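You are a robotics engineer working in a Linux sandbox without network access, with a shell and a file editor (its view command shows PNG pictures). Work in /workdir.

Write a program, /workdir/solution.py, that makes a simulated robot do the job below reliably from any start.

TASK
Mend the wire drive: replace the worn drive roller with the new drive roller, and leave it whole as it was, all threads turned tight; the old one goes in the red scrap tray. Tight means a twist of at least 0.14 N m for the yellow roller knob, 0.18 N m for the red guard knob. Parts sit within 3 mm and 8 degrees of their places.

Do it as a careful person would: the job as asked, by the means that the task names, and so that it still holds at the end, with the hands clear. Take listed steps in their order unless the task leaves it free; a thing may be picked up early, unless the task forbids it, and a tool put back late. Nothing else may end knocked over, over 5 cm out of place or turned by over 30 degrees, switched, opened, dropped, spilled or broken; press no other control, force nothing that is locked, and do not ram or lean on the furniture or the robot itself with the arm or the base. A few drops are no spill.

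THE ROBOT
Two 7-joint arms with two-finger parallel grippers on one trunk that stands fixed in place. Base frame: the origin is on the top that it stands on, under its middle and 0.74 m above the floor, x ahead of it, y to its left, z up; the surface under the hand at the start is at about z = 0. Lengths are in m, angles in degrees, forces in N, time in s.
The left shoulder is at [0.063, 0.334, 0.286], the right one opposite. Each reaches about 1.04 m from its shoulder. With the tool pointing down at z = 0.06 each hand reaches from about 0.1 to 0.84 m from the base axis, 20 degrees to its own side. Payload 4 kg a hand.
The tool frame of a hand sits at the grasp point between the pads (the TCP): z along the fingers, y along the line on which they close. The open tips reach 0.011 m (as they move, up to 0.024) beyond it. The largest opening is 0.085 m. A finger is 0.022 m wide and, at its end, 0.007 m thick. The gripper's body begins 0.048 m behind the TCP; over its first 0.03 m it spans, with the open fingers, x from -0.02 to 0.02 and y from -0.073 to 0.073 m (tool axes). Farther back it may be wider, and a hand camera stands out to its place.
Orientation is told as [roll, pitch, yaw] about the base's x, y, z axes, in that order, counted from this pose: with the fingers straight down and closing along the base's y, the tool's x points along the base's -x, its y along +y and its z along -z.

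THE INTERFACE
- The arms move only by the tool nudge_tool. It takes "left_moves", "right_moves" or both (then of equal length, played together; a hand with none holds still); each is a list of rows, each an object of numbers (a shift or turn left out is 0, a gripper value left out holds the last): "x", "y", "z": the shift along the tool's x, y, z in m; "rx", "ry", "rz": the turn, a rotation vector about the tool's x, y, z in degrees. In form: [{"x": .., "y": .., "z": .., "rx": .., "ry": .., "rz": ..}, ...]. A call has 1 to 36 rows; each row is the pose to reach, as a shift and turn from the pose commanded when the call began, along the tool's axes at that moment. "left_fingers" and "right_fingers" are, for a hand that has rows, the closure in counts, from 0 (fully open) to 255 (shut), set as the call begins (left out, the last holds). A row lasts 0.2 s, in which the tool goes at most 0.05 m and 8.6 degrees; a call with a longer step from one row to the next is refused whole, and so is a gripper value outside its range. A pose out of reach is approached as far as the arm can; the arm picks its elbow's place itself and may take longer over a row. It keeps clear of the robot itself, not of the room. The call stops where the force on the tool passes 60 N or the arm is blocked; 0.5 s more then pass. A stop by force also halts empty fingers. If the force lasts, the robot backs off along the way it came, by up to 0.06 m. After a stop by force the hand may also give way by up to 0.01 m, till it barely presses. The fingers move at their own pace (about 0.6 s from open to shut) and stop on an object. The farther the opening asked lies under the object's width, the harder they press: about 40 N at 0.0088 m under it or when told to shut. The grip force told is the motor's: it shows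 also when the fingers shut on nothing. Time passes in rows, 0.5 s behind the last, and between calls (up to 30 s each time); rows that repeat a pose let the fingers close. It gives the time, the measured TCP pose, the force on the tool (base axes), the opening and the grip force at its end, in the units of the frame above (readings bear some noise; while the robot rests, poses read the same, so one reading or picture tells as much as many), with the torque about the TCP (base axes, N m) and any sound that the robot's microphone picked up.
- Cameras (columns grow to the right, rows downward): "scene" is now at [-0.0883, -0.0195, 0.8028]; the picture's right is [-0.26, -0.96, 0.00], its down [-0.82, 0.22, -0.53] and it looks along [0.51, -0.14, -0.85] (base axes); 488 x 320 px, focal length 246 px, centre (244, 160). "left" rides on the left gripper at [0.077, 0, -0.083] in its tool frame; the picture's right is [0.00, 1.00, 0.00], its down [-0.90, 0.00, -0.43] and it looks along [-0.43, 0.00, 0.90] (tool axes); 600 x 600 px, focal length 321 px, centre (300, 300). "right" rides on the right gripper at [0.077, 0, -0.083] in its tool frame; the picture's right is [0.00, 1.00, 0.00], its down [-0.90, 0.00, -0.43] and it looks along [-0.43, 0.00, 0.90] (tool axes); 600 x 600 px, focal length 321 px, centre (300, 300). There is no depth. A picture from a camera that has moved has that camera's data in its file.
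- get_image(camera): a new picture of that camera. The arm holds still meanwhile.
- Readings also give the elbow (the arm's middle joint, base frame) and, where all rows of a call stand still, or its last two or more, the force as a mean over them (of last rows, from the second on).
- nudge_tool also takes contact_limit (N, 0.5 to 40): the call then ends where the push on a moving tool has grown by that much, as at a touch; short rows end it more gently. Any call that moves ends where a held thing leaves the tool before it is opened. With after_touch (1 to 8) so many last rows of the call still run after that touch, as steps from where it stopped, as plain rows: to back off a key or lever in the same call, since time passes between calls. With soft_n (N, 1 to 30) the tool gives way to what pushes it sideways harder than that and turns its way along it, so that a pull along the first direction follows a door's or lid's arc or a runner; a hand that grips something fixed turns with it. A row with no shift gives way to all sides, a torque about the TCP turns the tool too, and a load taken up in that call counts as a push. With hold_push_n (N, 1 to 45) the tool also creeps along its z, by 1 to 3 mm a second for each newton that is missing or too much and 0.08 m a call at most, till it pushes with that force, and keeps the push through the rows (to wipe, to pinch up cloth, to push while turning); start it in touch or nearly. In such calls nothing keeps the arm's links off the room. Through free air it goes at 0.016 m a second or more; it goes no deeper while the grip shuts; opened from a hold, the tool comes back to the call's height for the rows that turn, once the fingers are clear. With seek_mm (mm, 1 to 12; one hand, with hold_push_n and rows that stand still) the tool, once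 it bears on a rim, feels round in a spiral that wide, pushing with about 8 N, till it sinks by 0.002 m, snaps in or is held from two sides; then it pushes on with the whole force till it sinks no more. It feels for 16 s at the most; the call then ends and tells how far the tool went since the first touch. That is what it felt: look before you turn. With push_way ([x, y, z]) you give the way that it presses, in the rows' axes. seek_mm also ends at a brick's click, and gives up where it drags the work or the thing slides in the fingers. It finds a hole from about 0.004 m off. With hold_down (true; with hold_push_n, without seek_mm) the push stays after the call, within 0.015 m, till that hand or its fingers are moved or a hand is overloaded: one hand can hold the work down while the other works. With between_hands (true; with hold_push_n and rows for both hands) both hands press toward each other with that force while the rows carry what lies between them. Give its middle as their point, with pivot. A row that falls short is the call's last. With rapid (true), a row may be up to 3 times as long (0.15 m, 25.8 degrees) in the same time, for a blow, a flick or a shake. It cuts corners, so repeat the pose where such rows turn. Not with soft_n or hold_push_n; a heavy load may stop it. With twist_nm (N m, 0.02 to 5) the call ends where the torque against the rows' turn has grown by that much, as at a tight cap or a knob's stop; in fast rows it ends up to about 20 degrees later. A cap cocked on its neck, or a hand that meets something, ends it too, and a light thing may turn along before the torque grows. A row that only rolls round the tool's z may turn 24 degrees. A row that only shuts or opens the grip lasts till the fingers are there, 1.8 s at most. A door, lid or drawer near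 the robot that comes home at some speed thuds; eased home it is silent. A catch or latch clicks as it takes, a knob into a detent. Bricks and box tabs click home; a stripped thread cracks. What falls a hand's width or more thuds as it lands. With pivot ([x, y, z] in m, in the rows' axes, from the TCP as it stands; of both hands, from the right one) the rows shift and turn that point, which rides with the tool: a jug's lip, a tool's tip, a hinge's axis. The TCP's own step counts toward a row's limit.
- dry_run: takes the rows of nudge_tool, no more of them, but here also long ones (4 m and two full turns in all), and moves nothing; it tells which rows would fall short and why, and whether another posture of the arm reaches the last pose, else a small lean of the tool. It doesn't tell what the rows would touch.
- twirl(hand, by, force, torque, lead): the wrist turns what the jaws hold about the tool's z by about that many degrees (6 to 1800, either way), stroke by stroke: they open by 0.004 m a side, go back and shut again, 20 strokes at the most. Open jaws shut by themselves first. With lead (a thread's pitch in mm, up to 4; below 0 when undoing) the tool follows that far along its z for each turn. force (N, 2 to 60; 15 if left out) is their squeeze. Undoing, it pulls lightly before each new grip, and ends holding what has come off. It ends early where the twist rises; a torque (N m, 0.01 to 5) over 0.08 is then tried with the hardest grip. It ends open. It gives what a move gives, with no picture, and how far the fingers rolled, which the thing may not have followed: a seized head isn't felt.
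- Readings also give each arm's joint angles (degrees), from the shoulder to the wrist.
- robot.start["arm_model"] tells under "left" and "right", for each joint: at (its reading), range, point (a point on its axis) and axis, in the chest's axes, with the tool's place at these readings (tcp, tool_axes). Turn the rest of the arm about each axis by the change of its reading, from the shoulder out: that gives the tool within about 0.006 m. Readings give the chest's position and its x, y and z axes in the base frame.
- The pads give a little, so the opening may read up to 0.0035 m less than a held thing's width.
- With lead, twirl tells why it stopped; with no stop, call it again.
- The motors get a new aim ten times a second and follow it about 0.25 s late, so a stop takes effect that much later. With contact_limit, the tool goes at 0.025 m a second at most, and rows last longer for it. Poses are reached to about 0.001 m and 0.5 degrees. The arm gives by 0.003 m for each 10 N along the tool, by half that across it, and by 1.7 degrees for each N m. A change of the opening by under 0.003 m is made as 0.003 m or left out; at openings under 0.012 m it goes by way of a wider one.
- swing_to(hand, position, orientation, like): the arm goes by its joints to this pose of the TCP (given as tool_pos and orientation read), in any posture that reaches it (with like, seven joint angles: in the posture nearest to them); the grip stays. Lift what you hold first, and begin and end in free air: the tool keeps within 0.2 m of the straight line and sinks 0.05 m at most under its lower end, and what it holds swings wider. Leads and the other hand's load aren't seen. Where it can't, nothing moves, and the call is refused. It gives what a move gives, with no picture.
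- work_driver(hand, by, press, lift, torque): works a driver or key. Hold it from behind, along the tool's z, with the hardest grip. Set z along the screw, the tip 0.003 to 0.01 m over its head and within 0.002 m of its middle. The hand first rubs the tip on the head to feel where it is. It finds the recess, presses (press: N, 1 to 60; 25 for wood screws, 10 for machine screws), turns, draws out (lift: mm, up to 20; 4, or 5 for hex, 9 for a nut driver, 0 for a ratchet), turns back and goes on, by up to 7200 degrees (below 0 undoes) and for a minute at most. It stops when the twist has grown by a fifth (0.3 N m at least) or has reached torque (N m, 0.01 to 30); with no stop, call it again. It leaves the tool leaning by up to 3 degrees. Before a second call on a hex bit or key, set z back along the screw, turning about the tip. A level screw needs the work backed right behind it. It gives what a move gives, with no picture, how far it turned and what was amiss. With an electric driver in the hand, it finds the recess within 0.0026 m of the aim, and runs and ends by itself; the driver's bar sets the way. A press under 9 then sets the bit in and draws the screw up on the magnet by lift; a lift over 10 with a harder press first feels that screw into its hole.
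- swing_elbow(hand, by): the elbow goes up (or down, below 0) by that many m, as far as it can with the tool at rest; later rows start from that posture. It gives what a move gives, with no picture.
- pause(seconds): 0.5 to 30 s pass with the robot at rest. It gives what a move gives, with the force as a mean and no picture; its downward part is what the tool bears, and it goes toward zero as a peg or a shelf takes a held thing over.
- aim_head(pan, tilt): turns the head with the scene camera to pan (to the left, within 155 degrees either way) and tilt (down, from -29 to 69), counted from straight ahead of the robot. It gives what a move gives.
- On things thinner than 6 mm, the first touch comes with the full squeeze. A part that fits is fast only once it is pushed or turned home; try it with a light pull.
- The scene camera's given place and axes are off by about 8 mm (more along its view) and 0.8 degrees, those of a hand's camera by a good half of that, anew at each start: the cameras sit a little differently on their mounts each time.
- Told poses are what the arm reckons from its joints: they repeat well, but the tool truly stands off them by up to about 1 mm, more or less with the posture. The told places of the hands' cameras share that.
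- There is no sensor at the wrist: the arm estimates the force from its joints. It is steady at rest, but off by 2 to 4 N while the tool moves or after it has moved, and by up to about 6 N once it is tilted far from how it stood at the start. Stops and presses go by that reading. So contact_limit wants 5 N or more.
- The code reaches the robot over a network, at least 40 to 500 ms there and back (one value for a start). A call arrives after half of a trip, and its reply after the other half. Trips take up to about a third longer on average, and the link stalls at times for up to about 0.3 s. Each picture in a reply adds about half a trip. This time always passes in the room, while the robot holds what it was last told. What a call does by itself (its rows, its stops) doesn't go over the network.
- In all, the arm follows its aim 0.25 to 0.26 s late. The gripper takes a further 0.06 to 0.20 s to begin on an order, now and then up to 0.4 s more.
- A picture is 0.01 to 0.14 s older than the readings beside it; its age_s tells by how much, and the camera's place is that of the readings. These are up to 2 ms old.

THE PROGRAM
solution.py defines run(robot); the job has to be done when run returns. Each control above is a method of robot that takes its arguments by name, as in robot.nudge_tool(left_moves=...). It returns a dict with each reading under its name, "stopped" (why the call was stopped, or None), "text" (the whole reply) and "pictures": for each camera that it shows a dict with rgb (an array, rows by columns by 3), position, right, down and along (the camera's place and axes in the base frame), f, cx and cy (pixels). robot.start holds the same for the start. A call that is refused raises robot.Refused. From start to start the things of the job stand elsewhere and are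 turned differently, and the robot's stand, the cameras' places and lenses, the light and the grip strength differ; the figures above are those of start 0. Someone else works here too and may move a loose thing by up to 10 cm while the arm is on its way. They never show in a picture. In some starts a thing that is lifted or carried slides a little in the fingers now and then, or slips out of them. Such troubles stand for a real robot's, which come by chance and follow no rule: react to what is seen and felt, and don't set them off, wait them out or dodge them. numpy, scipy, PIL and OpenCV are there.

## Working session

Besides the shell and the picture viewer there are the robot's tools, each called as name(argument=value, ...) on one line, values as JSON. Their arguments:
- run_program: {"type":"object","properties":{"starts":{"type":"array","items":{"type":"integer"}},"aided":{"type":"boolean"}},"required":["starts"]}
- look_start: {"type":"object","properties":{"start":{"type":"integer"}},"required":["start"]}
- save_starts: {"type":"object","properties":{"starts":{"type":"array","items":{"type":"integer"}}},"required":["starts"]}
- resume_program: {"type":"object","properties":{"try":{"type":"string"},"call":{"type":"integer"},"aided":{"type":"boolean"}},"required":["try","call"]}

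Start 0 reads:
t: 0.0
left_tool_pos: [0.5419, -0.0403, 0.3278]
left_orientation: [0.0, 0.0, -0.1]
left_ft_force: [0.5, 0.3, 0.2]
left_ft_torque: [-0.04, 0.09, -0.02]
left_width: 0.0853
left_grasp_force: 0.1
left_joint angles: [38.5, 45.0, 3.5, 35.1, -2.5, 99.9, 143.6]
left_elbow: [0.2971, 0.149, 0.5831]
right_tool_pos: [0.342, -0.3068, 0.3772]
right_orientation: [0.0, -0.1, 0.0]
right_ft_force: [0.0, 0.0, 0.0]
right_ft_torque: [0.01, 0.0, -0.01]
right_width: 0.0853
right_grasp_force: 0.1
right_joint angles: [94.4, -22.1, 63.1, 99.1, 19.6, 91.1, 147.3]
right_elbow: [0.0801, -0.482, 0.6781]
chest position: [-0.0, 0.0001, 0.286]
chest axes: [[1.0, -0.0004, 0.0], [0.0004, 1.0, 0.0], [0.0, 0.0, 1.0]]
head pan, tilt: [-15.2, 58.0]
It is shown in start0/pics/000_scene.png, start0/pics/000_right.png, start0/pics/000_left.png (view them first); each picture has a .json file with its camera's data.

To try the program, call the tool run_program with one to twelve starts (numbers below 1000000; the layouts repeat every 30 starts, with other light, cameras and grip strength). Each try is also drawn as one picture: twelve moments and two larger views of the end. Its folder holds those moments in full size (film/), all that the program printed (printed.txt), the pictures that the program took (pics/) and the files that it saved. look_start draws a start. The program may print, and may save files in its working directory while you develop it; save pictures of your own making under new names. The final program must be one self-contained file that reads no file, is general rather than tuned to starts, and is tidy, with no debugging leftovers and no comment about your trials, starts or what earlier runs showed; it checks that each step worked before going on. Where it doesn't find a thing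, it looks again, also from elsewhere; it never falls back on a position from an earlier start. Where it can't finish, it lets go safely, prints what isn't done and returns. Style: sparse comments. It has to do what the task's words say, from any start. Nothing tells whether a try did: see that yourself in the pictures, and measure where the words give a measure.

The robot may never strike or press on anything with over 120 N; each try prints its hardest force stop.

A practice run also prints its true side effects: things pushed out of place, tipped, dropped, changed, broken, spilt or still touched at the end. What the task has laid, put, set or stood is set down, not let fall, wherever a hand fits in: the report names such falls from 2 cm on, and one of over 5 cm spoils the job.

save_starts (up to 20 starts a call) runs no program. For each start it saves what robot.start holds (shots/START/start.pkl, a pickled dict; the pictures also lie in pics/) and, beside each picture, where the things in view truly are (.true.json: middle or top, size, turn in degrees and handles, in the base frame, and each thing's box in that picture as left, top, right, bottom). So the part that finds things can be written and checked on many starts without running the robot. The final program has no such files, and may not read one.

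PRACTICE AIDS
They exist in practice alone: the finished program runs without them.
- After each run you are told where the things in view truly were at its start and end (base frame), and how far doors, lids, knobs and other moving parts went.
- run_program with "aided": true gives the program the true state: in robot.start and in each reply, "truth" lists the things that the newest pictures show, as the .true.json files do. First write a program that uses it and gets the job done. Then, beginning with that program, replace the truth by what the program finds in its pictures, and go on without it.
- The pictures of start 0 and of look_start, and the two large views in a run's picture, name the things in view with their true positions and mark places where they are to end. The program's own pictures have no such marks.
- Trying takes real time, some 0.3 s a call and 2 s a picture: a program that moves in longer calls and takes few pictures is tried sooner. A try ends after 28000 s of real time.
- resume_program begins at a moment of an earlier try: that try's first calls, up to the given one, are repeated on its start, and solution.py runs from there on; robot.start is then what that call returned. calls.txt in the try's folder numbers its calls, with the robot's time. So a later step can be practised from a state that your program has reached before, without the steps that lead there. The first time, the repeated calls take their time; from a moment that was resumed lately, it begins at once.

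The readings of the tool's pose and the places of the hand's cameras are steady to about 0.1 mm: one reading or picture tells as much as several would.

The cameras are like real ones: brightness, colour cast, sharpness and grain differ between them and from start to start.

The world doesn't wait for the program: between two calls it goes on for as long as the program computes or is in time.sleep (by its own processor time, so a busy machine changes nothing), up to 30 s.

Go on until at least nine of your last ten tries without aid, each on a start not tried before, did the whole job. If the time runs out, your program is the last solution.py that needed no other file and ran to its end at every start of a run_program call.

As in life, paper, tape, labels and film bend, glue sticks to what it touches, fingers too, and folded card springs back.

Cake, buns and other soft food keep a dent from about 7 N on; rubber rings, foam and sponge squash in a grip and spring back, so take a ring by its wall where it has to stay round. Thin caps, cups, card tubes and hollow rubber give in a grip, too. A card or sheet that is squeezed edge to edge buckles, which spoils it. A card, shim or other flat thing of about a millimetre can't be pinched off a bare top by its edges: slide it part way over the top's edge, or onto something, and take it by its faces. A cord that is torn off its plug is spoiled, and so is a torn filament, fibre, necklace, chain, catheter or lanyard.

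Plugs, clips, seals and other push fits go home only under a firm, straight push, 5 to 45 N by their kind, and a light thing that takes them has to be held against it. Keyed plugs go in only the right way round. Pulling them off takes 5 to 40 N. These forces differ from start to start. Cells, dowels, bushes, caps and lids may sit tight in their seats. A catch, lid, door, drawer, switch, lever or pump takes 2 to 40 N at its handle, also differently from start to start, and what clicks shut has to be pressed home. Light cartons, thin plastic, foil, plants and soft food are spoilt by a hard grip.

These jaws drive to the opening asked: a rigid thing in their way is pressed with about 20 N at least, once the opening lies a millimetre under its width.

```bash
cd /workdir; ls -laR . | head -50; cat start0/pics/*.json
```

```text
.:
total 16
drwxr-xr-x  4 agent agent 4096 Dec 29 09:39 .
drwxr-xr-x 22 root  root  4096 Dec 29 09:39 ..
drwxr-xr-x  2 agent agent 4096 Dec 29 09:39 pics
drwxr-xr-x  3 agent agent 4096 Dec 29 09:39 start0

./pics:
total 8
drwxr-xr-x 2 agent agent 4096 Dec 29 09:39 .
drwxr-xr-x 4 agent agent 4096 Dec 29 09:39 ..

./start0:
total 12
drwxr-xr-x 3 agent agent 4096 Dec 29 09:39 .
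drwxr-xr-x 4 agent agent 4096 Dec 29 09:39 ..
drwxr-xr-x 2 agent agent 4096 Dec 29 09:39 pics

./start0/pics:
total 1116
drwxr-xr-x 2 agent agent   4096 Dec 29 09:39 .
drwxr-xr-x 3 agent agent   4096 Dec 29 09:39 ..
-rw-r--r-- 1 agent agent    193 Jan  1  1970 000_left.json
-rw-r--r-- 1 agent agent 423209 Jan  1  1970 000_left.png
-rw-r--r-- 1 agent agent    194 Jan  1  1970 000_right.json
-rw-r--r-- 1 agent agent 419782 Jan  1  1970 000_right.png
-rw-r--r-- 1 agent agent    201 Jan  1  1970 000_scene.json
-rw-r--r-- 1 agent agent 273586 Jan  1  1970 000_scene.png
{"position": [0.4647, -0.0403, 0.4112], "right": [0.0014, 1.0, 0.0003], "down": [0.9028, -0.0015, 0.43], "along": [0.43, -0.0003, -0.9028], "f": 321.1, "cx": 300.0, "cy": 300.0, "age_s": 0.032}{"position": [0.2646, -0.3082, 0.4597], "right": [0.001, 1.0, 0.001], "down": [0.9023, -0.0013, 0.4312], "along": [0.4312, 0.0005, -0.9023], "f": 321.1, "cx": 300.0, "cy": 300.0, "age_s": 0.027}{"position": [-0.0883, -0.0195, 0.8028], "right": [-0.2631, -0.9648, 0.0], "down": [-0.8186, 0.2232, -0.5292], "along": [0.5105, -0.1392, -0.8485], "f": 245.7, "cx": 244.0, "cy": 160.0, "age_s": 0.024}
```

View /workdir/start0/pics/000_scene.png

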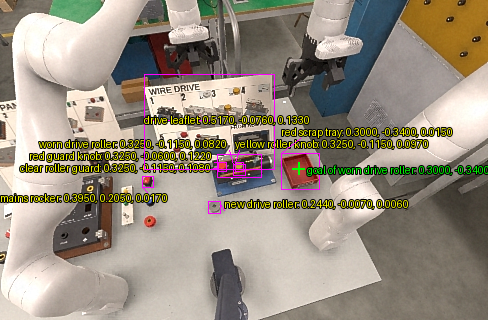

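View /workdir/start0/pics/000_left.png

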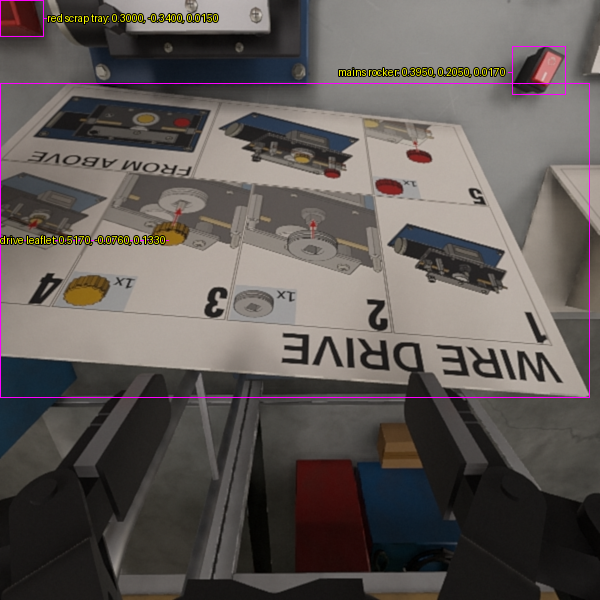

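View /workdir/start0/pics/000_right.png

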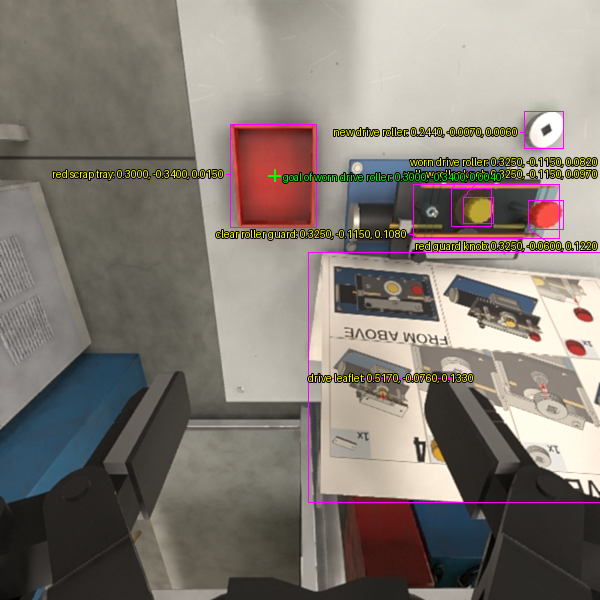

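save_starts(starts=[0,1,2,3,4,5,6,7,8,9,10,11,12,13,14,15,16,17,18,19])

```text
shots/0: start.pkl, pics/000_scene.true.json, pics/000_right.true.json, pics/000_left.true.json
shots/1: start.pkl, pics/000_scene.true.json, pics/000_right.true.json, pics/000_left.true.json
shots/2: start.pkl, pics/000_scene.true.json, pics/000_right.true.json, pics/000_left.true.json
shots/3: start.pkl, pics/000_scene.true.json, pics/000_right.true.json, pics/000_left.true.json
shots/4: start.pkl, pics/000_scene.true.json, pics/000_right.true.json, pics/000_left.true.json
shots/5: start.pkl, pics/000_scene.true.json, pics/000_right.true.json, pics/000_left.true.json
shots/6: start.pkl, pics/000_scene.true.json, pics/000_right.true.json, pics/000_left.true.json
shots/7: start.pkl, pics/000_scene.true.json, pics/000_right.true.json, pics/000_left.true.json
shots/8: start.pkl, pics/000_scene.true.json, pics/000_right.true.json, pics/000_left.true.json
shots/9: start.pkl, pics/000_scene.true.json, pics/000_right.true.json, pics/000_left.true.json
shots/10: start.pkl, pics/000_scene.true.json, pics/000_right.true.json, pics/000_left.true.json
shots/11: start.pkl, pics/000_scene.true.json, pics/000_right.true.json, pics/000_left.true.json
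shots/12: start.pkl, pics/000_scene.true.json, pics/000_right.true.json, pics/000_left.true.json
shots/13: start.pkl, pics/000_scene.true.json, pics/000_right.true.json, pics/000_left.true.json
shots/14: start.pkl, pics/000_scene.true.json, pics/000_right.true.json, pics/000_left.true.json
shots/15: start.pkl, pics/000_scene.true.json, pics/000_right.true.json, pics/000_left.true.json
shots/16: start.pkl, pics/000_scene.true.json, pics/000_right.true.json, pics/000_left.true.json
shots/17: start.pkl, pics/000_scene.true.json, pics/000_right.true.json, pics/000_left.true.json
shots/18: start.pkl, pics/000_scene.true.json, pics/000_right.true.json, pics/000_left.true.json
shots/19: start.pkl, pics/000_scene.true.json, pics/000_right.true.json, pics/000_left.true.json
```

look_start(start=1)

```text
t: 0.0
left_tool_pos: [0.542, -0.0366, 0.3313]
left_orientation: [0.0, 0.0, 0.0]
left_ft_force: [-0.1, 0.2, 0.2]
left_ft_torque: [-0.07, -0.01, 0.03]
left_width: 0.0853
left_grasp_force: 0.1
left_joint angles: [32.8, 45.6, -15.0, 34.5, 10.9, 100.7, 138.6]
left_elbow: [0.3151, 0.1719, 0.5811]
right_tool_pos: [0.4094, -0.4994, 0.357]
right_orientation: [-0.1, -0.1, 0.0]
right_ft_force: [-0.1, 0.0, 0.1]
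right_ft_torque: [0.01, -0.01, -0.01]
right_width: 0.0853
right_grasp_force: 0.1
right_joint angles: [4.4, 11.2, 38.1, 86.8, -6.9, 84.2, -146.2]
right_elbow: [0.146, -0.3298, 0.6981]
chest position: [-0.0, -0.0, 0.2859]
chest axes: [[1.0, 0.0, 0.0], [0.0, 1.0, 0.0], [0.0, 0.0, 1.0]]
head pan, tilt: [-12.1, 58.4]
pictures: runs/002_start1/pics/000_scene.png, runs/002_start1/pics/000_right.png, runs/002_start1/pics/000_left.png
```

save_starts(starts=[20,21,22,23,24,25,26,27,28,29])

```text
shots/20: start.pkl, pics/000_scene.true.json, pics/000_right.true.json, pics/000_left.true.json
shots/21: start.pkl, pics/000_scene.true.json, pics/000_right.true.json, pics/000_left.true.json
shots/22: start.pkl, pics/000_scene.true.json, pics/000_right.true.json, pics/000_left.true.json
shots/23: start.pkl, pics/000_scene.true.json, pics/000_right.true.json, pics/000_left.true.json
shots/24: start.pkl, pics/000_scene.true.json, pics/000_right.true.json, pics/000_left.true.json
shots/25: start.pkl, pics/000_scene.true.json, pics/000_right.true.json, pics/000_left.true.json
shots/26: start.pkl, pics/000_scene.true.json, pics/000_right.true.json, pics/000_left.true.json
shots/27: start.pkl, pics/000_scene.true.json, pics/000_right.true.json, pics/000_left.true.json
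shots/28: start.pkl, pics/000_scene.true.json, pics/000_right.true.json, pics/000_left.true.json
shots/29: start.pkl, pics/000_scene.true.json, pics/000_right.true.json, pics/000_left.true.json
```

```bash
cd /workdir; nproc; free -g; python3 -V; ls shots/0 shots/0/pics; cat shots/0/pics/000_scene.true.json; echo; cat shots/0/pics/000_right.true.json; python3 -c "
import pickle
d=pickle.load(open('shots/0/start.pkl','rb'))
for k,v in d.items():
    if k=='pictures':
        for c,p in v.items(): print(c,{a:(b if a!='rgb' else b.shape) for a,b in p.items()})
    else: print(k,repr(v))
"
```

```text
2
               total        used        free      shared  buff/cache   available
Mem:               3           0           3           0           0           3
Swap:              0           0           0
Python 3.13.15
shots/0:
pics
start.pkl

shots/0/pics:
000_left.json
000_left.png
000_left.true.json
000_right.json
000_right.png
000_right.true.json
000_scene.json
000_scene.png
000_scene.true.json
{"time_s": 0.0, "things": [{"name": "new drive roller", "centre": [0.244, -0.007, 0.006], "size": [0.04, 0.04, 0.012], "yaw": 36.0, "tilt": 0, "foot_top_z": [0.0, 0.012], "box": [208, 201, 220, 213]}, {"name": "clear roller guard", "centre": [0.325, -0.115, 0.108], "size": [0.136, 0.054, 0.012], "yaw": -90.0, "tilt": 0, "foot_top_z": [0.102, 0.114], "box": [217, 154, 261, 177]}, {"name": "yellow roller knob", "centre": [0.325, -0.115, 0.097], "size": [0.027, 0.027, 0.017], "yaw": -90.0, "tilt": 0, "foot_top_z": [0.088, 0.105], "box": [235, 162, 243, 171]}, {"name": "red guard knob", "centre": [0.325, -0.06, 0.122], "size": [0.027, 0.027, 0.017], "yaw": -90.0, "tilt": 0, "foot_top_z": [0.114, 0.131], "box": [218, 162, 226, 171]}, {"name": "worn drive roller", "centre": [0.325,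 -0.115, 0.082], "size": [0.04, 0.04, 0.012], "yaw": -90.0, "tilt": 0, "foot_top_z": [0.076, 0.088], "box": [233, 164, 245, 175]}, {"name": "red scrap tray", "top": [0.3, -0.34, 0.004], "size": [0.09, 0.11], "yaw": -90.0}, {"name": "drive leaflet", "centre": [0.517, -0.076, 0.133], "size": [0.42, 0.193, 0.265], "yaw": -96.0, "tilt": 0, "foot_top_z": [0.0, 0.265], "box": [144, 74, 274, 169]}, {"name": "red scrap tray", "centre": [0.3, -0.34, 0.015], "size": [0.1, 0.12, 0.03], "yaw": -90.0, "tilt": 0, "foot_top_z": [0.0, 0.03], "box": [281, 153, 319, 189]}, {"name": "mains rocker", "centre": [0.395, 0.205, 0.017], "size": [0.024, 0.032, 0.034], "yaw": -110.0, "tilt": 0, "foot_top_z": [0.0, 0.034], "box": [142, 176, 153, 187]}]}
{"time_s": 0.0, "things": [{"name": "new drive roller", "centre": [0.244, -0.007, 0.006], "size": [0.04, 0.04, 0.012], "yaw": 36.0, "tilt": 0, "foot_top_z": [0.0, 0.012], "box": [524, 111, 563, 148]}, {"name": "clear roller guard", "centre": [0.325, -0.115, 0.108], "size": [0.136, 0.054, 0.012], "yaw": -90.0, "tilt": 0, "foot_top_z": [0.102, 0.114], "box": [413, 184, 559, 238]}, {"name": "yellow roller knob", "centre": [0.325, -0.115, 0.097], "size": [0.027, 0.027, 0.017], "yaw": -90.0, "tilt": 0, "foot_top_z": [0.088, 0.105], "box": [463, 197, 493, 223]}, {"name": "red guard knob", "centre": [0.325, -0.06, 0.122], "size": [0.027, 0.027, 0.017], "yaw": -90.0, "tilt": 0, "foot_top_z": [0.114, 0.131], "box": [528, 200, 563, 229]}, {"name": "worn drive roller", "centre": [0.325, -0.115, 0.082], "size": [0.04, 0.04, 0.012], "yaw": -90.0, "tilt": 0, "foot_top_z": [0.076, 0.088], "box": [451, 188, 491, 226]}, {"name": "red scrap tray", "top": [0.3, -0.34, 0.004], "size": [0.09, 0.11], "yaw": -90.0}, {"name": "drive leaflet", "centre": [0.517, -0.076, 0.133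], "size": [0.42, 0.193, 0.265], "yaw": -96.0, "tilt": 0, "foot_top_z": [0.0, 0.265], "box": [308, 252, 600, 502]}, {"name": "red scrap tray", "centre": [0.3, -0.34, 0.015], "size": [0.1, 0.12, 0.03], "yaw": -90.0, "tilt": 0, "foot_top_z": [0.0, 0.03], "box": [230, 124, 316, 227]}, {"name": "mains rocker", "centre": [0.395, 0.205, 0.017], "size": [0.024, 0.032, 0.034], "yaw": -110.0, "tilt": 0, "foot_top_z": [0.0, 0.034]}]}stopped None
text 't: 0.0\nleft_tool_pos: [0.5419, -0.0403, 0.3278]\nleft_orientation: [0.0, 0.0, -0.1]\nleft_ft_force: [0.5, 0.3, 0.2]\nleft_ft_torque: [-0.04, 0.09, -0.02]\nleft_width: 0.0853\nleft_grasp_force: 0.1\nleft_joint angles: [38.5, 45.0, 3.5, 35.1, -2.5, 99.9, 143.6]\nleft_elbow: [0.2971, 0.149, 0.5831]\nright_tool_pos: [0.342, -0.3068, 0.3772]\nright_orientation: [0.0, -0.1, 0.0]\nright_ft_force: [0.0, 0.0, 0.0]\nright_ft_torque: [0.01, 0.0, -0.01]\nright_width: 0.0853\nright_grasp_force: 0.1\nright_joint angles: [94.4, -22.1, 63.1, 99.1, 19.6, 91.1, 147.3]\nright_elbow: [0.0801, -0.482, 0.6781]\nchest position: [-0.0, 0.0001, 0.286]\nchest axes: [[1.0, -0.0004, 0.0], [0.0004, 1.0, 0.0], [0.0, 0.0, 1.0]]\nhead pan, tilt: [-15.2, 58.0]'
t 0.0
left_tool_pos [0.5419, -0.0403, 0.3278]
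left_orientation [0.0, 0.0, -0.1]
left_ft_force [0.5, 0.3, 0.2]
left_ft_torque [-0.04, 0.09, -0.02]
left_width 0.0853
left_grasp_force 0.1
left_joint angles [38.5, 45.0, 3.5, 35.1, -2.5, 99.9, 143.6]
left_elbow [0.2971, 0.149, 0.5831]
right_tool_pos [0.342, -0.3068, 0.3772]
right_orientation [0.0, -0.1, 0.0]
right_ft_force [0.0, 0.0, 0.0]
right_ft_torque [0.01, 0.0, -0.01]
right_width 0.0853
right_grasp_force 0.1
right_joint angles [94.4, -22.1, 63.1, 99.1, 19.6, 91.1, 147.3]
right_elbow [0.0801, -0.482, 0.6781]
chest position [-0.0, 0.0001, 0.286]
chest axes [[1.0, -0.0004, 0.0], [0.0004, 1.0, 0.0], [0.0, 0.0, 1.0]]
head pan, tilt [-15.2, 58.0]
scene {'position': array([-0.0883, -0.0195,  0.8028]), 'right': array([-0.2631, -0.9648,  0.    ]), 'down': array([-0.8186,  0.2232, -0.5292]), 'along': array([ 0.5105, -0.1392, -0.8485]), 'f': 245.7, 'cx': 244.0, 'cy': 160.0, 'age_s': 0.024, 'rgb': (320, 488, 3)}
right {'position': array([ 0.2646, -0.3082,  0.4597]), 'right': array([0.001, 1.   , 0.001]), 'down': array([ 0.9023, -0.0013,  0.4312]), 'along': array([ 4.312e-01,  5.000e-04, -9.023e-01]), 'f': 321.1, 'cx': 300.0, 'cy': 300.0, 'age_s': 0.027, 'rgb': (600, 600, 3)}
left {'position': array([ 0.4647, -0.0403,  0.4112]), 'right': array([1.4e-03, 1.0e+00, 3.0e-04]), 'down': array([ 0.9028, -0.0015,  0.43  ]), 'along': array([ 4.300e-01, -3.000e-04, -9.028e-01]), 'f': 321.1, 'cx': 300.0, 'cy': 300.0, 'age_s': 0.032, 'rgb': (600, 600, 3)}
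arm_model {'left': {'at': [38.45, 44.98, 3.54, 35.11, -2.54, 99.94, 143.64], 'range': [[-175.0, 175.0], [-126.0, 126.0], [-175.0, 175.0], [2.0, 145.0], [-175.0, 175.0], [-117.0, 117.0], [-175.0, 175.0]], 'point': [[0.06, 0.33, -0.1283], [0.0633, 0.3342, 0.0], [0.1838, 0.2467, 0.1488], [0.2965, 0.1491, 0.2974], [0.458, 0.0221, 0.3331], [0.5419, -0.0399, 0.3514], [0.5418, -0.0401, 0.184]], 'axis': [[0.0, 0.0, -1.0], [0.6219, 0.7831, 0.0], [0.5535, -0.4396, 0.7073], [0.5865, 0.8088, 0.0437], [0.7929, -0.5843, 0.1728], [0.5932, 0.805, 0.0001], [0.0002, -0.0001, -1.0]], 'slides': [False, False, False, False, False, False, False], 'tcp': [0.5419, -0.0401, 0.0419], 'tool_axes': [[-1.0, 0.0005, -0.0002], [0.0005, 1.0, -0.0001], [0.0002, -0.0001, -1.0]]}, 'right': {'at': [94.41, -22.11, 63.14, 99.12, 19.63, 91.12, 147.34], 'range': [[-175.0, 175.0], [-126.0, 126.0], [-175.0, 175.0], [2.0, 145.0], [-175.0, 175.0], [-117.0, 117.0], [-175.0, 175.0]], 'point': [[0.06, -0.33, -0.1283], [0.0654, -0.3296, 0.0], [0.0778, -0.408, 0.195], [0.0806, -0.4819, 0.392], [0.2528, -0.3645, 0.3985], [0.3419, -0.3072, 0.4008], [0.342, -0.307, 0.2333]], 'axis': [[0.0, 0.0, 1.0], [-0.997, -0.0769, 0.0], [-0.029, 0.3752, -0.9265], [-0.5141, 0.7893, 0.3357], [-0.8418, -0.5393, -0.0211], [-0.5394, 0.842, -0.0002], [-0.0015, -0.0007, 1.0]], 'slides': [False, False, False, False, False, False, False], 'tcp': [0.3422, -0.3069, 0.0913], 'tool_axes': [[-1.0, 0.0003, -0.0015], [0.0003, 1.0, 0.0007], [0.0015, 0.0007, -1.0]]}}
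```

```bash
cd /workdir; python3 -c "
import json,glob,pickle
import numpy as np
for s in range(30):
    T={}
    for c in ['scene','left','right']:
        for t in json.load(open(f'shots/{s}/pics/000_{c}.true.json'))['things']:
            if 'centre' in t: T[t['name']]=t
    d=pickle.load(open(f'shots/{s}/start.pkl','rb'))
    print(s,'L',d['left_tool_pos'],'R',d['right_tool_pos'],d['head pan, tilt'], round(d['pictures']['scene']['f']), round(d['pictures']['right']['f']),round(d['pictures']['left']['f']), d['pictures']['scene']['position'])
    for k in sorted(T): print('    ',k,T[k]['centre'],T[k]['size'],T[k]['yaw'])
" > layouts.txt; head -120 layouts.txt
```

```text
0 L [0.5419, -0.0403, 0.3278] R [0.342, -0.3068, 0.3772] [-15.2, 58.0] 246 321 321 [-0.0883 -0.0195  0.8028]
     clear roller guard [0.325, -0.115, 0.108] [0.136, 0.054, 0.012] -90.0
     drive leaflet [0.517, -0.076, 0.133] [0.42, 0.193, 0.265] -96.0
     mains rocker [0.395, 0.205, 0.017] [0.024, 0.032, 0.034] -110.0
     new drive roller [0.244, -0.007, 0.006] [0.04, 0.04, 0.012] 36.0
     red guard knob [0.325, -0.06, 0.122] [0.027, 0.027, 0.017] -90.0
     red scrap tray [0.3, -0.34, 0.015] [0.1, 0.12, 0.03] -90.0
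     worn drive roller [0.325, -0.115, 0.082] [0.04, 0.04, 0.012] -90.0
     yellow roller knob [0.325, -0.115, 0.097] [0.027, 0.027, 0.017] -90.0
1 L [0.542, -0.0366, 0.3313] R [0.4094, -0.4994, 0.357] [-12.1, 58.4] 222 321 321 [-0.0877 -0.0155  0.8024]
     blue pointer knob [0.367, 0.155, 0.011] [0.028, 0.028, 0.021] -130.0
     clear roller guard [0.375, -0.165, 0.108] [0.136, 0.054, 0.012] -90.0
     drive leaflet [0.582, -0.155, 0.133] [0.42, 0.193, 0.265] -88.0
     green lamp lens [0.375, 0.23, 0.019] [0.016, 0.016, 0.03] -90.0
     mains rocker [0.445, 0.155, 0.017] [0.024, 0.032, 0.034] -110.0
     new drive roller [0.358, 0.024, 0.006] [0.04, 0.04, 0.012] -10.0
     red cable socket [0.29, 0.155, 0.017] [0.036, 0.036, 0.033] -90.0
     red guard knob [0.375, -0.11, 0.122] [0.027, 0.027, 0.017] -90.0
     red scrap tray [0.35, -0.39, 0.015] [0.1, 0.12, 0.03] -90.0
     worn drive roller [0.375, -0.165, 0.082] [0.04, 0.04, 0.012] -90.0
     yellow lamp lens [0.42, 0.23, 0.019] [0.016, 0.016, 0.03] -90.0
     yellow roller knob [0.375, -0.165, 0.097] [0.027, 0.027, 0.017] -90.0
2 L [0.459, -0.0303, 0.37] R [0.4201, -0.5907, 0.3473] [-45.3, 67.7] 245 321 321 [-0.1169 -0.0435  0.7913]
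     blue pointer knob [0.367, 0.155, 0.011] [0.028, 0.028, 0.021] -130.0
     clear roller guard [0.375, -0.165, 0.108] [0.136, 0.054, 0.012] -90.0
     drive leaflet [0.599, -0.161, 0.133] [0.42, 0.193, 0.265] -88.0
     green lamp lens [0.375, 0.23, 0.019] [0.016, 0.016, 0.03] -90.0
     mains rocker [0.445, 0.155, 0.017] [0.024, 0.032, 0.034] -110.0
     new drive roller [0.259, -0.123, 0.006] [0.04, 0.04, 0.012] -98.0
     red cable socket [0.29, 0.155, 0.017] [0.036, 0.036, 0.033] -90.0
     red guard knob [0.375, -0.11, 0.122] [0.027, 0.027, 0.017] -90.0
     red scrap tray [0.35, -0.39, 0.015] [0.1, 0.12, 0.03] -90.0
     worn drive roller [0.375, -0.165, 0.082] [0.04, 0.04, 0.012] -90.0
     yellow lamp lens [0.42, 0.23, 0.019] [0.016, 0.016, 0.03] -90.0
     yellow roller knob [0.375, -0.165, 0.097] [0.027, 0.027, 0.017] -90.0
3 L [0.4559, -0.0614, 0.3657] R [0.4042, -0.5839, 0.3543] [-51.3, 53.5] 196 321 321 [-0.11   -0.0623  0.8089]
     blue pointer knob [0.317, 0.155, 0.011] [0.028, 0.028, 0.021] -130.0
     clear roller guard [0.325, -0.165, 0.108] [0.136, 0.054, 0.012] -90.0
     drive leaflet [0.533, -0.179, 0.133] [0.42, 0.193, 0.265] -101.0
     mains rocker [0.395, 0.155, 0.017] [0.024, 0.032, 0.034] -110.0
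     new drive roller [0.237, -0.081, 0.006] [0.04, 0.04, 0.012] 19.0
     red guard knob [0.325, -0.11, 0.122] [0.027, 0.027, 0.017] -90.0
     red scrap tray [0.3, -0.39, 0.015] [0.1, 0.12, 0.03] -90.0
     worn drive roller [0.325, -0.165, 0.082] [0.04, 0.04, 0.012] -90.0
     yellow roller knob [0.325, -0.165, 0.097] [0.027, 0.027, 0.017] -90.0
4 L [0.5413, 0.0451, 0.3483] R [0.474, -0.421, 0.3134] [-4.9, 68.5] 243 321 321 [-0.1001 -0.005   0.7906]
     blue pointer knob [0.367, 0.205, 0.011] [0.028, 0.028, 0.021] -130.0
     clear roller guard [0.375, -0.115, 0.108] [0.136, 0.054, 0.012] -90.0
     drive leaflet [0.567, -0.091, 0.133] [0.42, 0.193, 0.265] -78.0
     green lamp lens [0.375, 0.28, 0.019] [0.016, 0.016, 0.03] -90.0
     mains rocker [0.445, 0.205, 0.017] [0.024, 0.032, 0.034] -110.0
     new drive roller [0.228, -0.032, 0.006] [0.04, 0.04, 0.012] 135.0
     red cable socket [0.29, 0.205, 0.017] [0.036, 0.036, 0.033] -90.0
     red guard knob [0.375, -0.06, 0.122] [0.027, 0.027, 0.017] -90.0
     red scrap tray [0.35, -0.34, 0.015] [0.1, 0.12, 0.03] -90.0
     worn drive roller [0.375, -0.115, 0.082] [0.04, 0.04, 0.012] -90.0
     yellow lamp lens [0.42, 0.28, 0.019] [0.016, 0.016, 0.03] -90.0
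     yellow roller knob [0.375, -0.115, 0.097] [0.027, 0.027, 0.017] -90.0
5 L [0.5368, -0.084, 0.2866] R [0.4583, -0.4804, 0.3237] [-40.3, 68.8] 225 321 321 [-0.1144 -0.0386  0.7902]
     clear roller guard [0.275, -0.115, 0.108] [0.136, 0.054, 0.012] -90.0
     drive leaflet [0.478, -0.216, 0.133] [0.42, 0.193, 0.265] -89.0
     mains rocker [0.345, 0.205, 0.017] [0.024, 0.032, 0.034] -110.0
     new drive roller [0.198, -0.027, 0.006] [0.04, 0.04, 0.012] 173.0
     red guard knob [0.275, -0.06, 0.122] [0.027, 0.027, 0.017] -90.0
     red scrap tray [0.25, -0.34, 0.015] [0.1, 0.12, 0.03] -90.0
     worn drive roller [0.275, -0.115, 0.082] [0.04, 0.04, 0.012] -90.0
     yellow roller knob [0.275, -0.115, 0.097] [0.027, 0.027, 0.017] -90.0
6 L [0.537, -0.0842, 0.3101] R [0.3594, -0.5135, 0.35] [-24.0, 68.8] 234 321 321 [-0.1054 -0.0243  0.7902]
     blue pointer knob [0.317, 0.155, 0.011] [0.028, 0.028, 0.021] -130.0
     clear roller guard [0.325, -0.165, 0.108] [0.136, 0.054, 0.012] -90.0
     drive leaflet [0.53, -0.126, 0.133] [0.42, 0.193, 0.265] -79.0
     mains rocker [0.395, 0.155, 0.017] [0.024, 0.032, 0.034] -110.0
     new drive roller [0.111, 0.005, 0.006] [0.04, 0.04, 0.012] -56.0
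     red guard knob [0.325, -0.11, 0.122] [0.027, 0.027, 0.017] -90.0
     red scrap tray [0.3, -0.39, 0.015] [0.1, 0.12, 0.03] -90.0
     worn drive roller [0.325, -0.165, 0.082] [0.04, 0.04, 0.012] -90.0
     yellow roller knob [0.325, -0.165, 0.097] [0.027, 0.027, 0.017] -90.0
7 L [0.538, -0.0786, 0.286] R [0.4305, -0.4558, 0.3811] [-28.6, 59.8] 244 321 321 [-0.0966 -0.0345  0.8006]
     blue pointer knob [0.367, 0.155, 0.011] [0.028, 0.028, 0.021] -130.0
     clear roller guard [0.375, -0.165, 0.108] [0.136, 0.054, 0.012] -90.0
     drive leaflet [0.597, -0.201, 0.133] [0.42, 0.193, 0.265] -95.0
     mains rocker [0.445, 0.155, 0.017] [0.024, 0.032, 0.034] -110.0
     new drive roller [0.292, -0.094, 0.006] [0.04, 0.04, 0.012] -164.0
     red cable socket [0.29, 0.155, 0.017] [0.036, 0.036, 0.033] -90.0
     red guard knob [0.375, -0.11, 0.122] [0.027, 0.027, 0.017] -90.0
     red scrap tray [0.35, -0.39, 0.015] [0.1, 0.12, 0.03] -90.0
     worn drive roller [0.375, -0.165, 0.082] [0.04, 0.04, 0.012] -90.0
     yellow roller knob [0.375, -0.165, 0.097] [0.027, 0.027, 0.017] -90.0
8 L [0.5427, -0.026, 0.3204] R [0.4649, -0.4388, 0.3233] [-6.1, 45.5] 205 321 321 [-0.0723 -0.0094  0.8206]
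     blue pointer knob [0.367, 0.155, 0.011] [0.028, 0.028, 0.021] -130.0
     clear roller guard [0.375, -0.165, 0.108] [0.136, 0.054, 0.012] -90.0
     drive leaflet [0.628, -0.234, 0.133] [0.42, 0.193, 0.265] -90.0
     green lamp lens [0.375, 0.23, 0.019] [0.016, 0.016, 0.03] -90.0
     mains rocker [0.445, 0.155, 0.017] [0.024, 0.032, 0.034] -110.0
     new drive roller [0.39, -0.049, 0.006] [0.04, 0.04, 0.012] -178.0
     red cable socket [0.29, 0.155, 0.017] [0.036, 0.036, 0.033] -90.0
     red guard knob [0.375, -0.11, 0.122] [0.027, 0.027, 0.017] -90.0
     red scrap tray [0.35, -0.39, 0.015] [0.1, 0.12, 0.03] -90.0
     worn drive roller [0.375, -0.165, 0.082] [0.04, 0.04, 0.012] -90.0
     yellow lamp lens [0.42, 0.23, 0.019] [0.016, 0.016, 0.03] -90.0
     yellow roller knob [0.375, -0.165, 0.097] [0.027, 0.027, 0.017] -90.0
9 L [0.5434, 0.0108, 0.3139] R [0.3382, -0.3115, 0.389] [-15.5, 67.0] 250 321 321 [-0.1    -0.0166  0.7921]
     blue pointer knob [0.317, 0.205, 0.011] [0.028, 0.028, 0.021] -130.0
     clear roller guard [0.325, -0.115, 0.108] [0.136, 0.054, 0.012] -90.0
     drive leaflet [0.509, -0.077, 0.133] [0.42, 0.193, 0.265] -90.0
     mains rocker [0.395, 0.205, 0.017] [0.024, 0.032, 0.034] -110.0
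     new drive roller [0.127, 0.103, 0.006] [0.04, 0.04, 0.012] -112.0
     red guard knob [0.325, -0.06, 0.122] [0.027, 0.027, 0.017] -90.0
     red scrap tray [0.3, -0.34, 0.015] [0.1, 0.12, 0.03] -90.0
     worn drive roller [0.325, -0.115, 0.082] [0.04, 0.04, 0.012] -90.0
     yellow lamp lens [0.37, 0.28, 0.019] [0.016, 0.016, 0.03] -90.0
     yellow roller knob [0.325, -0.115, 0.097] [0.027, 0.027, 0.017] -90.0
10 L [0.3691, -0.0731, 0.3802] R [0.4048, -0.5636, 0.3758] [-40.0, 61.0] 226 321 321 [-0.1059 -0.0453  0.7991]
     blue pointer knob [0.367, 0.155, 0.011] [0.028, 0.028, 0.021] -130.0
     clear roller guard [0.375, -0.165, 0.108] [0.136, 0.054, 0.012] -90.0
     drive leaflet [0.584, -0.186, 0.133] [0.42, 0.193, 0.265] -87.0
     mains rocker [0.445, 0.155, 0.017] [0.024, 0.032, 0.034] -110.0
     new drive roller [0.192, -0.15, 0.006] [0.04, 0.04, 0.012] 137.0
     red cable socket [0.29, 0.155, 0.017] [0.036, 0.036, 0.033] -90.0
     red guard knob [0.375, -0.11, 0.122] [0.027, 0.027, 0.017] -90.0
```

```bash
cd /workdir; mkdir -p view; python3 -c "
from PIL import Image
for k in range(3):
    im=Image.new('RGB',(488*3,320*4))
    for i in range(10):
        s=k*10+i
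        im.paste(Image.open(f'shots/{s}/pics/000_scene.png'),(488*(i%3),320*(i//3)))
    im.save(f'view/scenes{k}.png')
"
```

```text
(no output)
```

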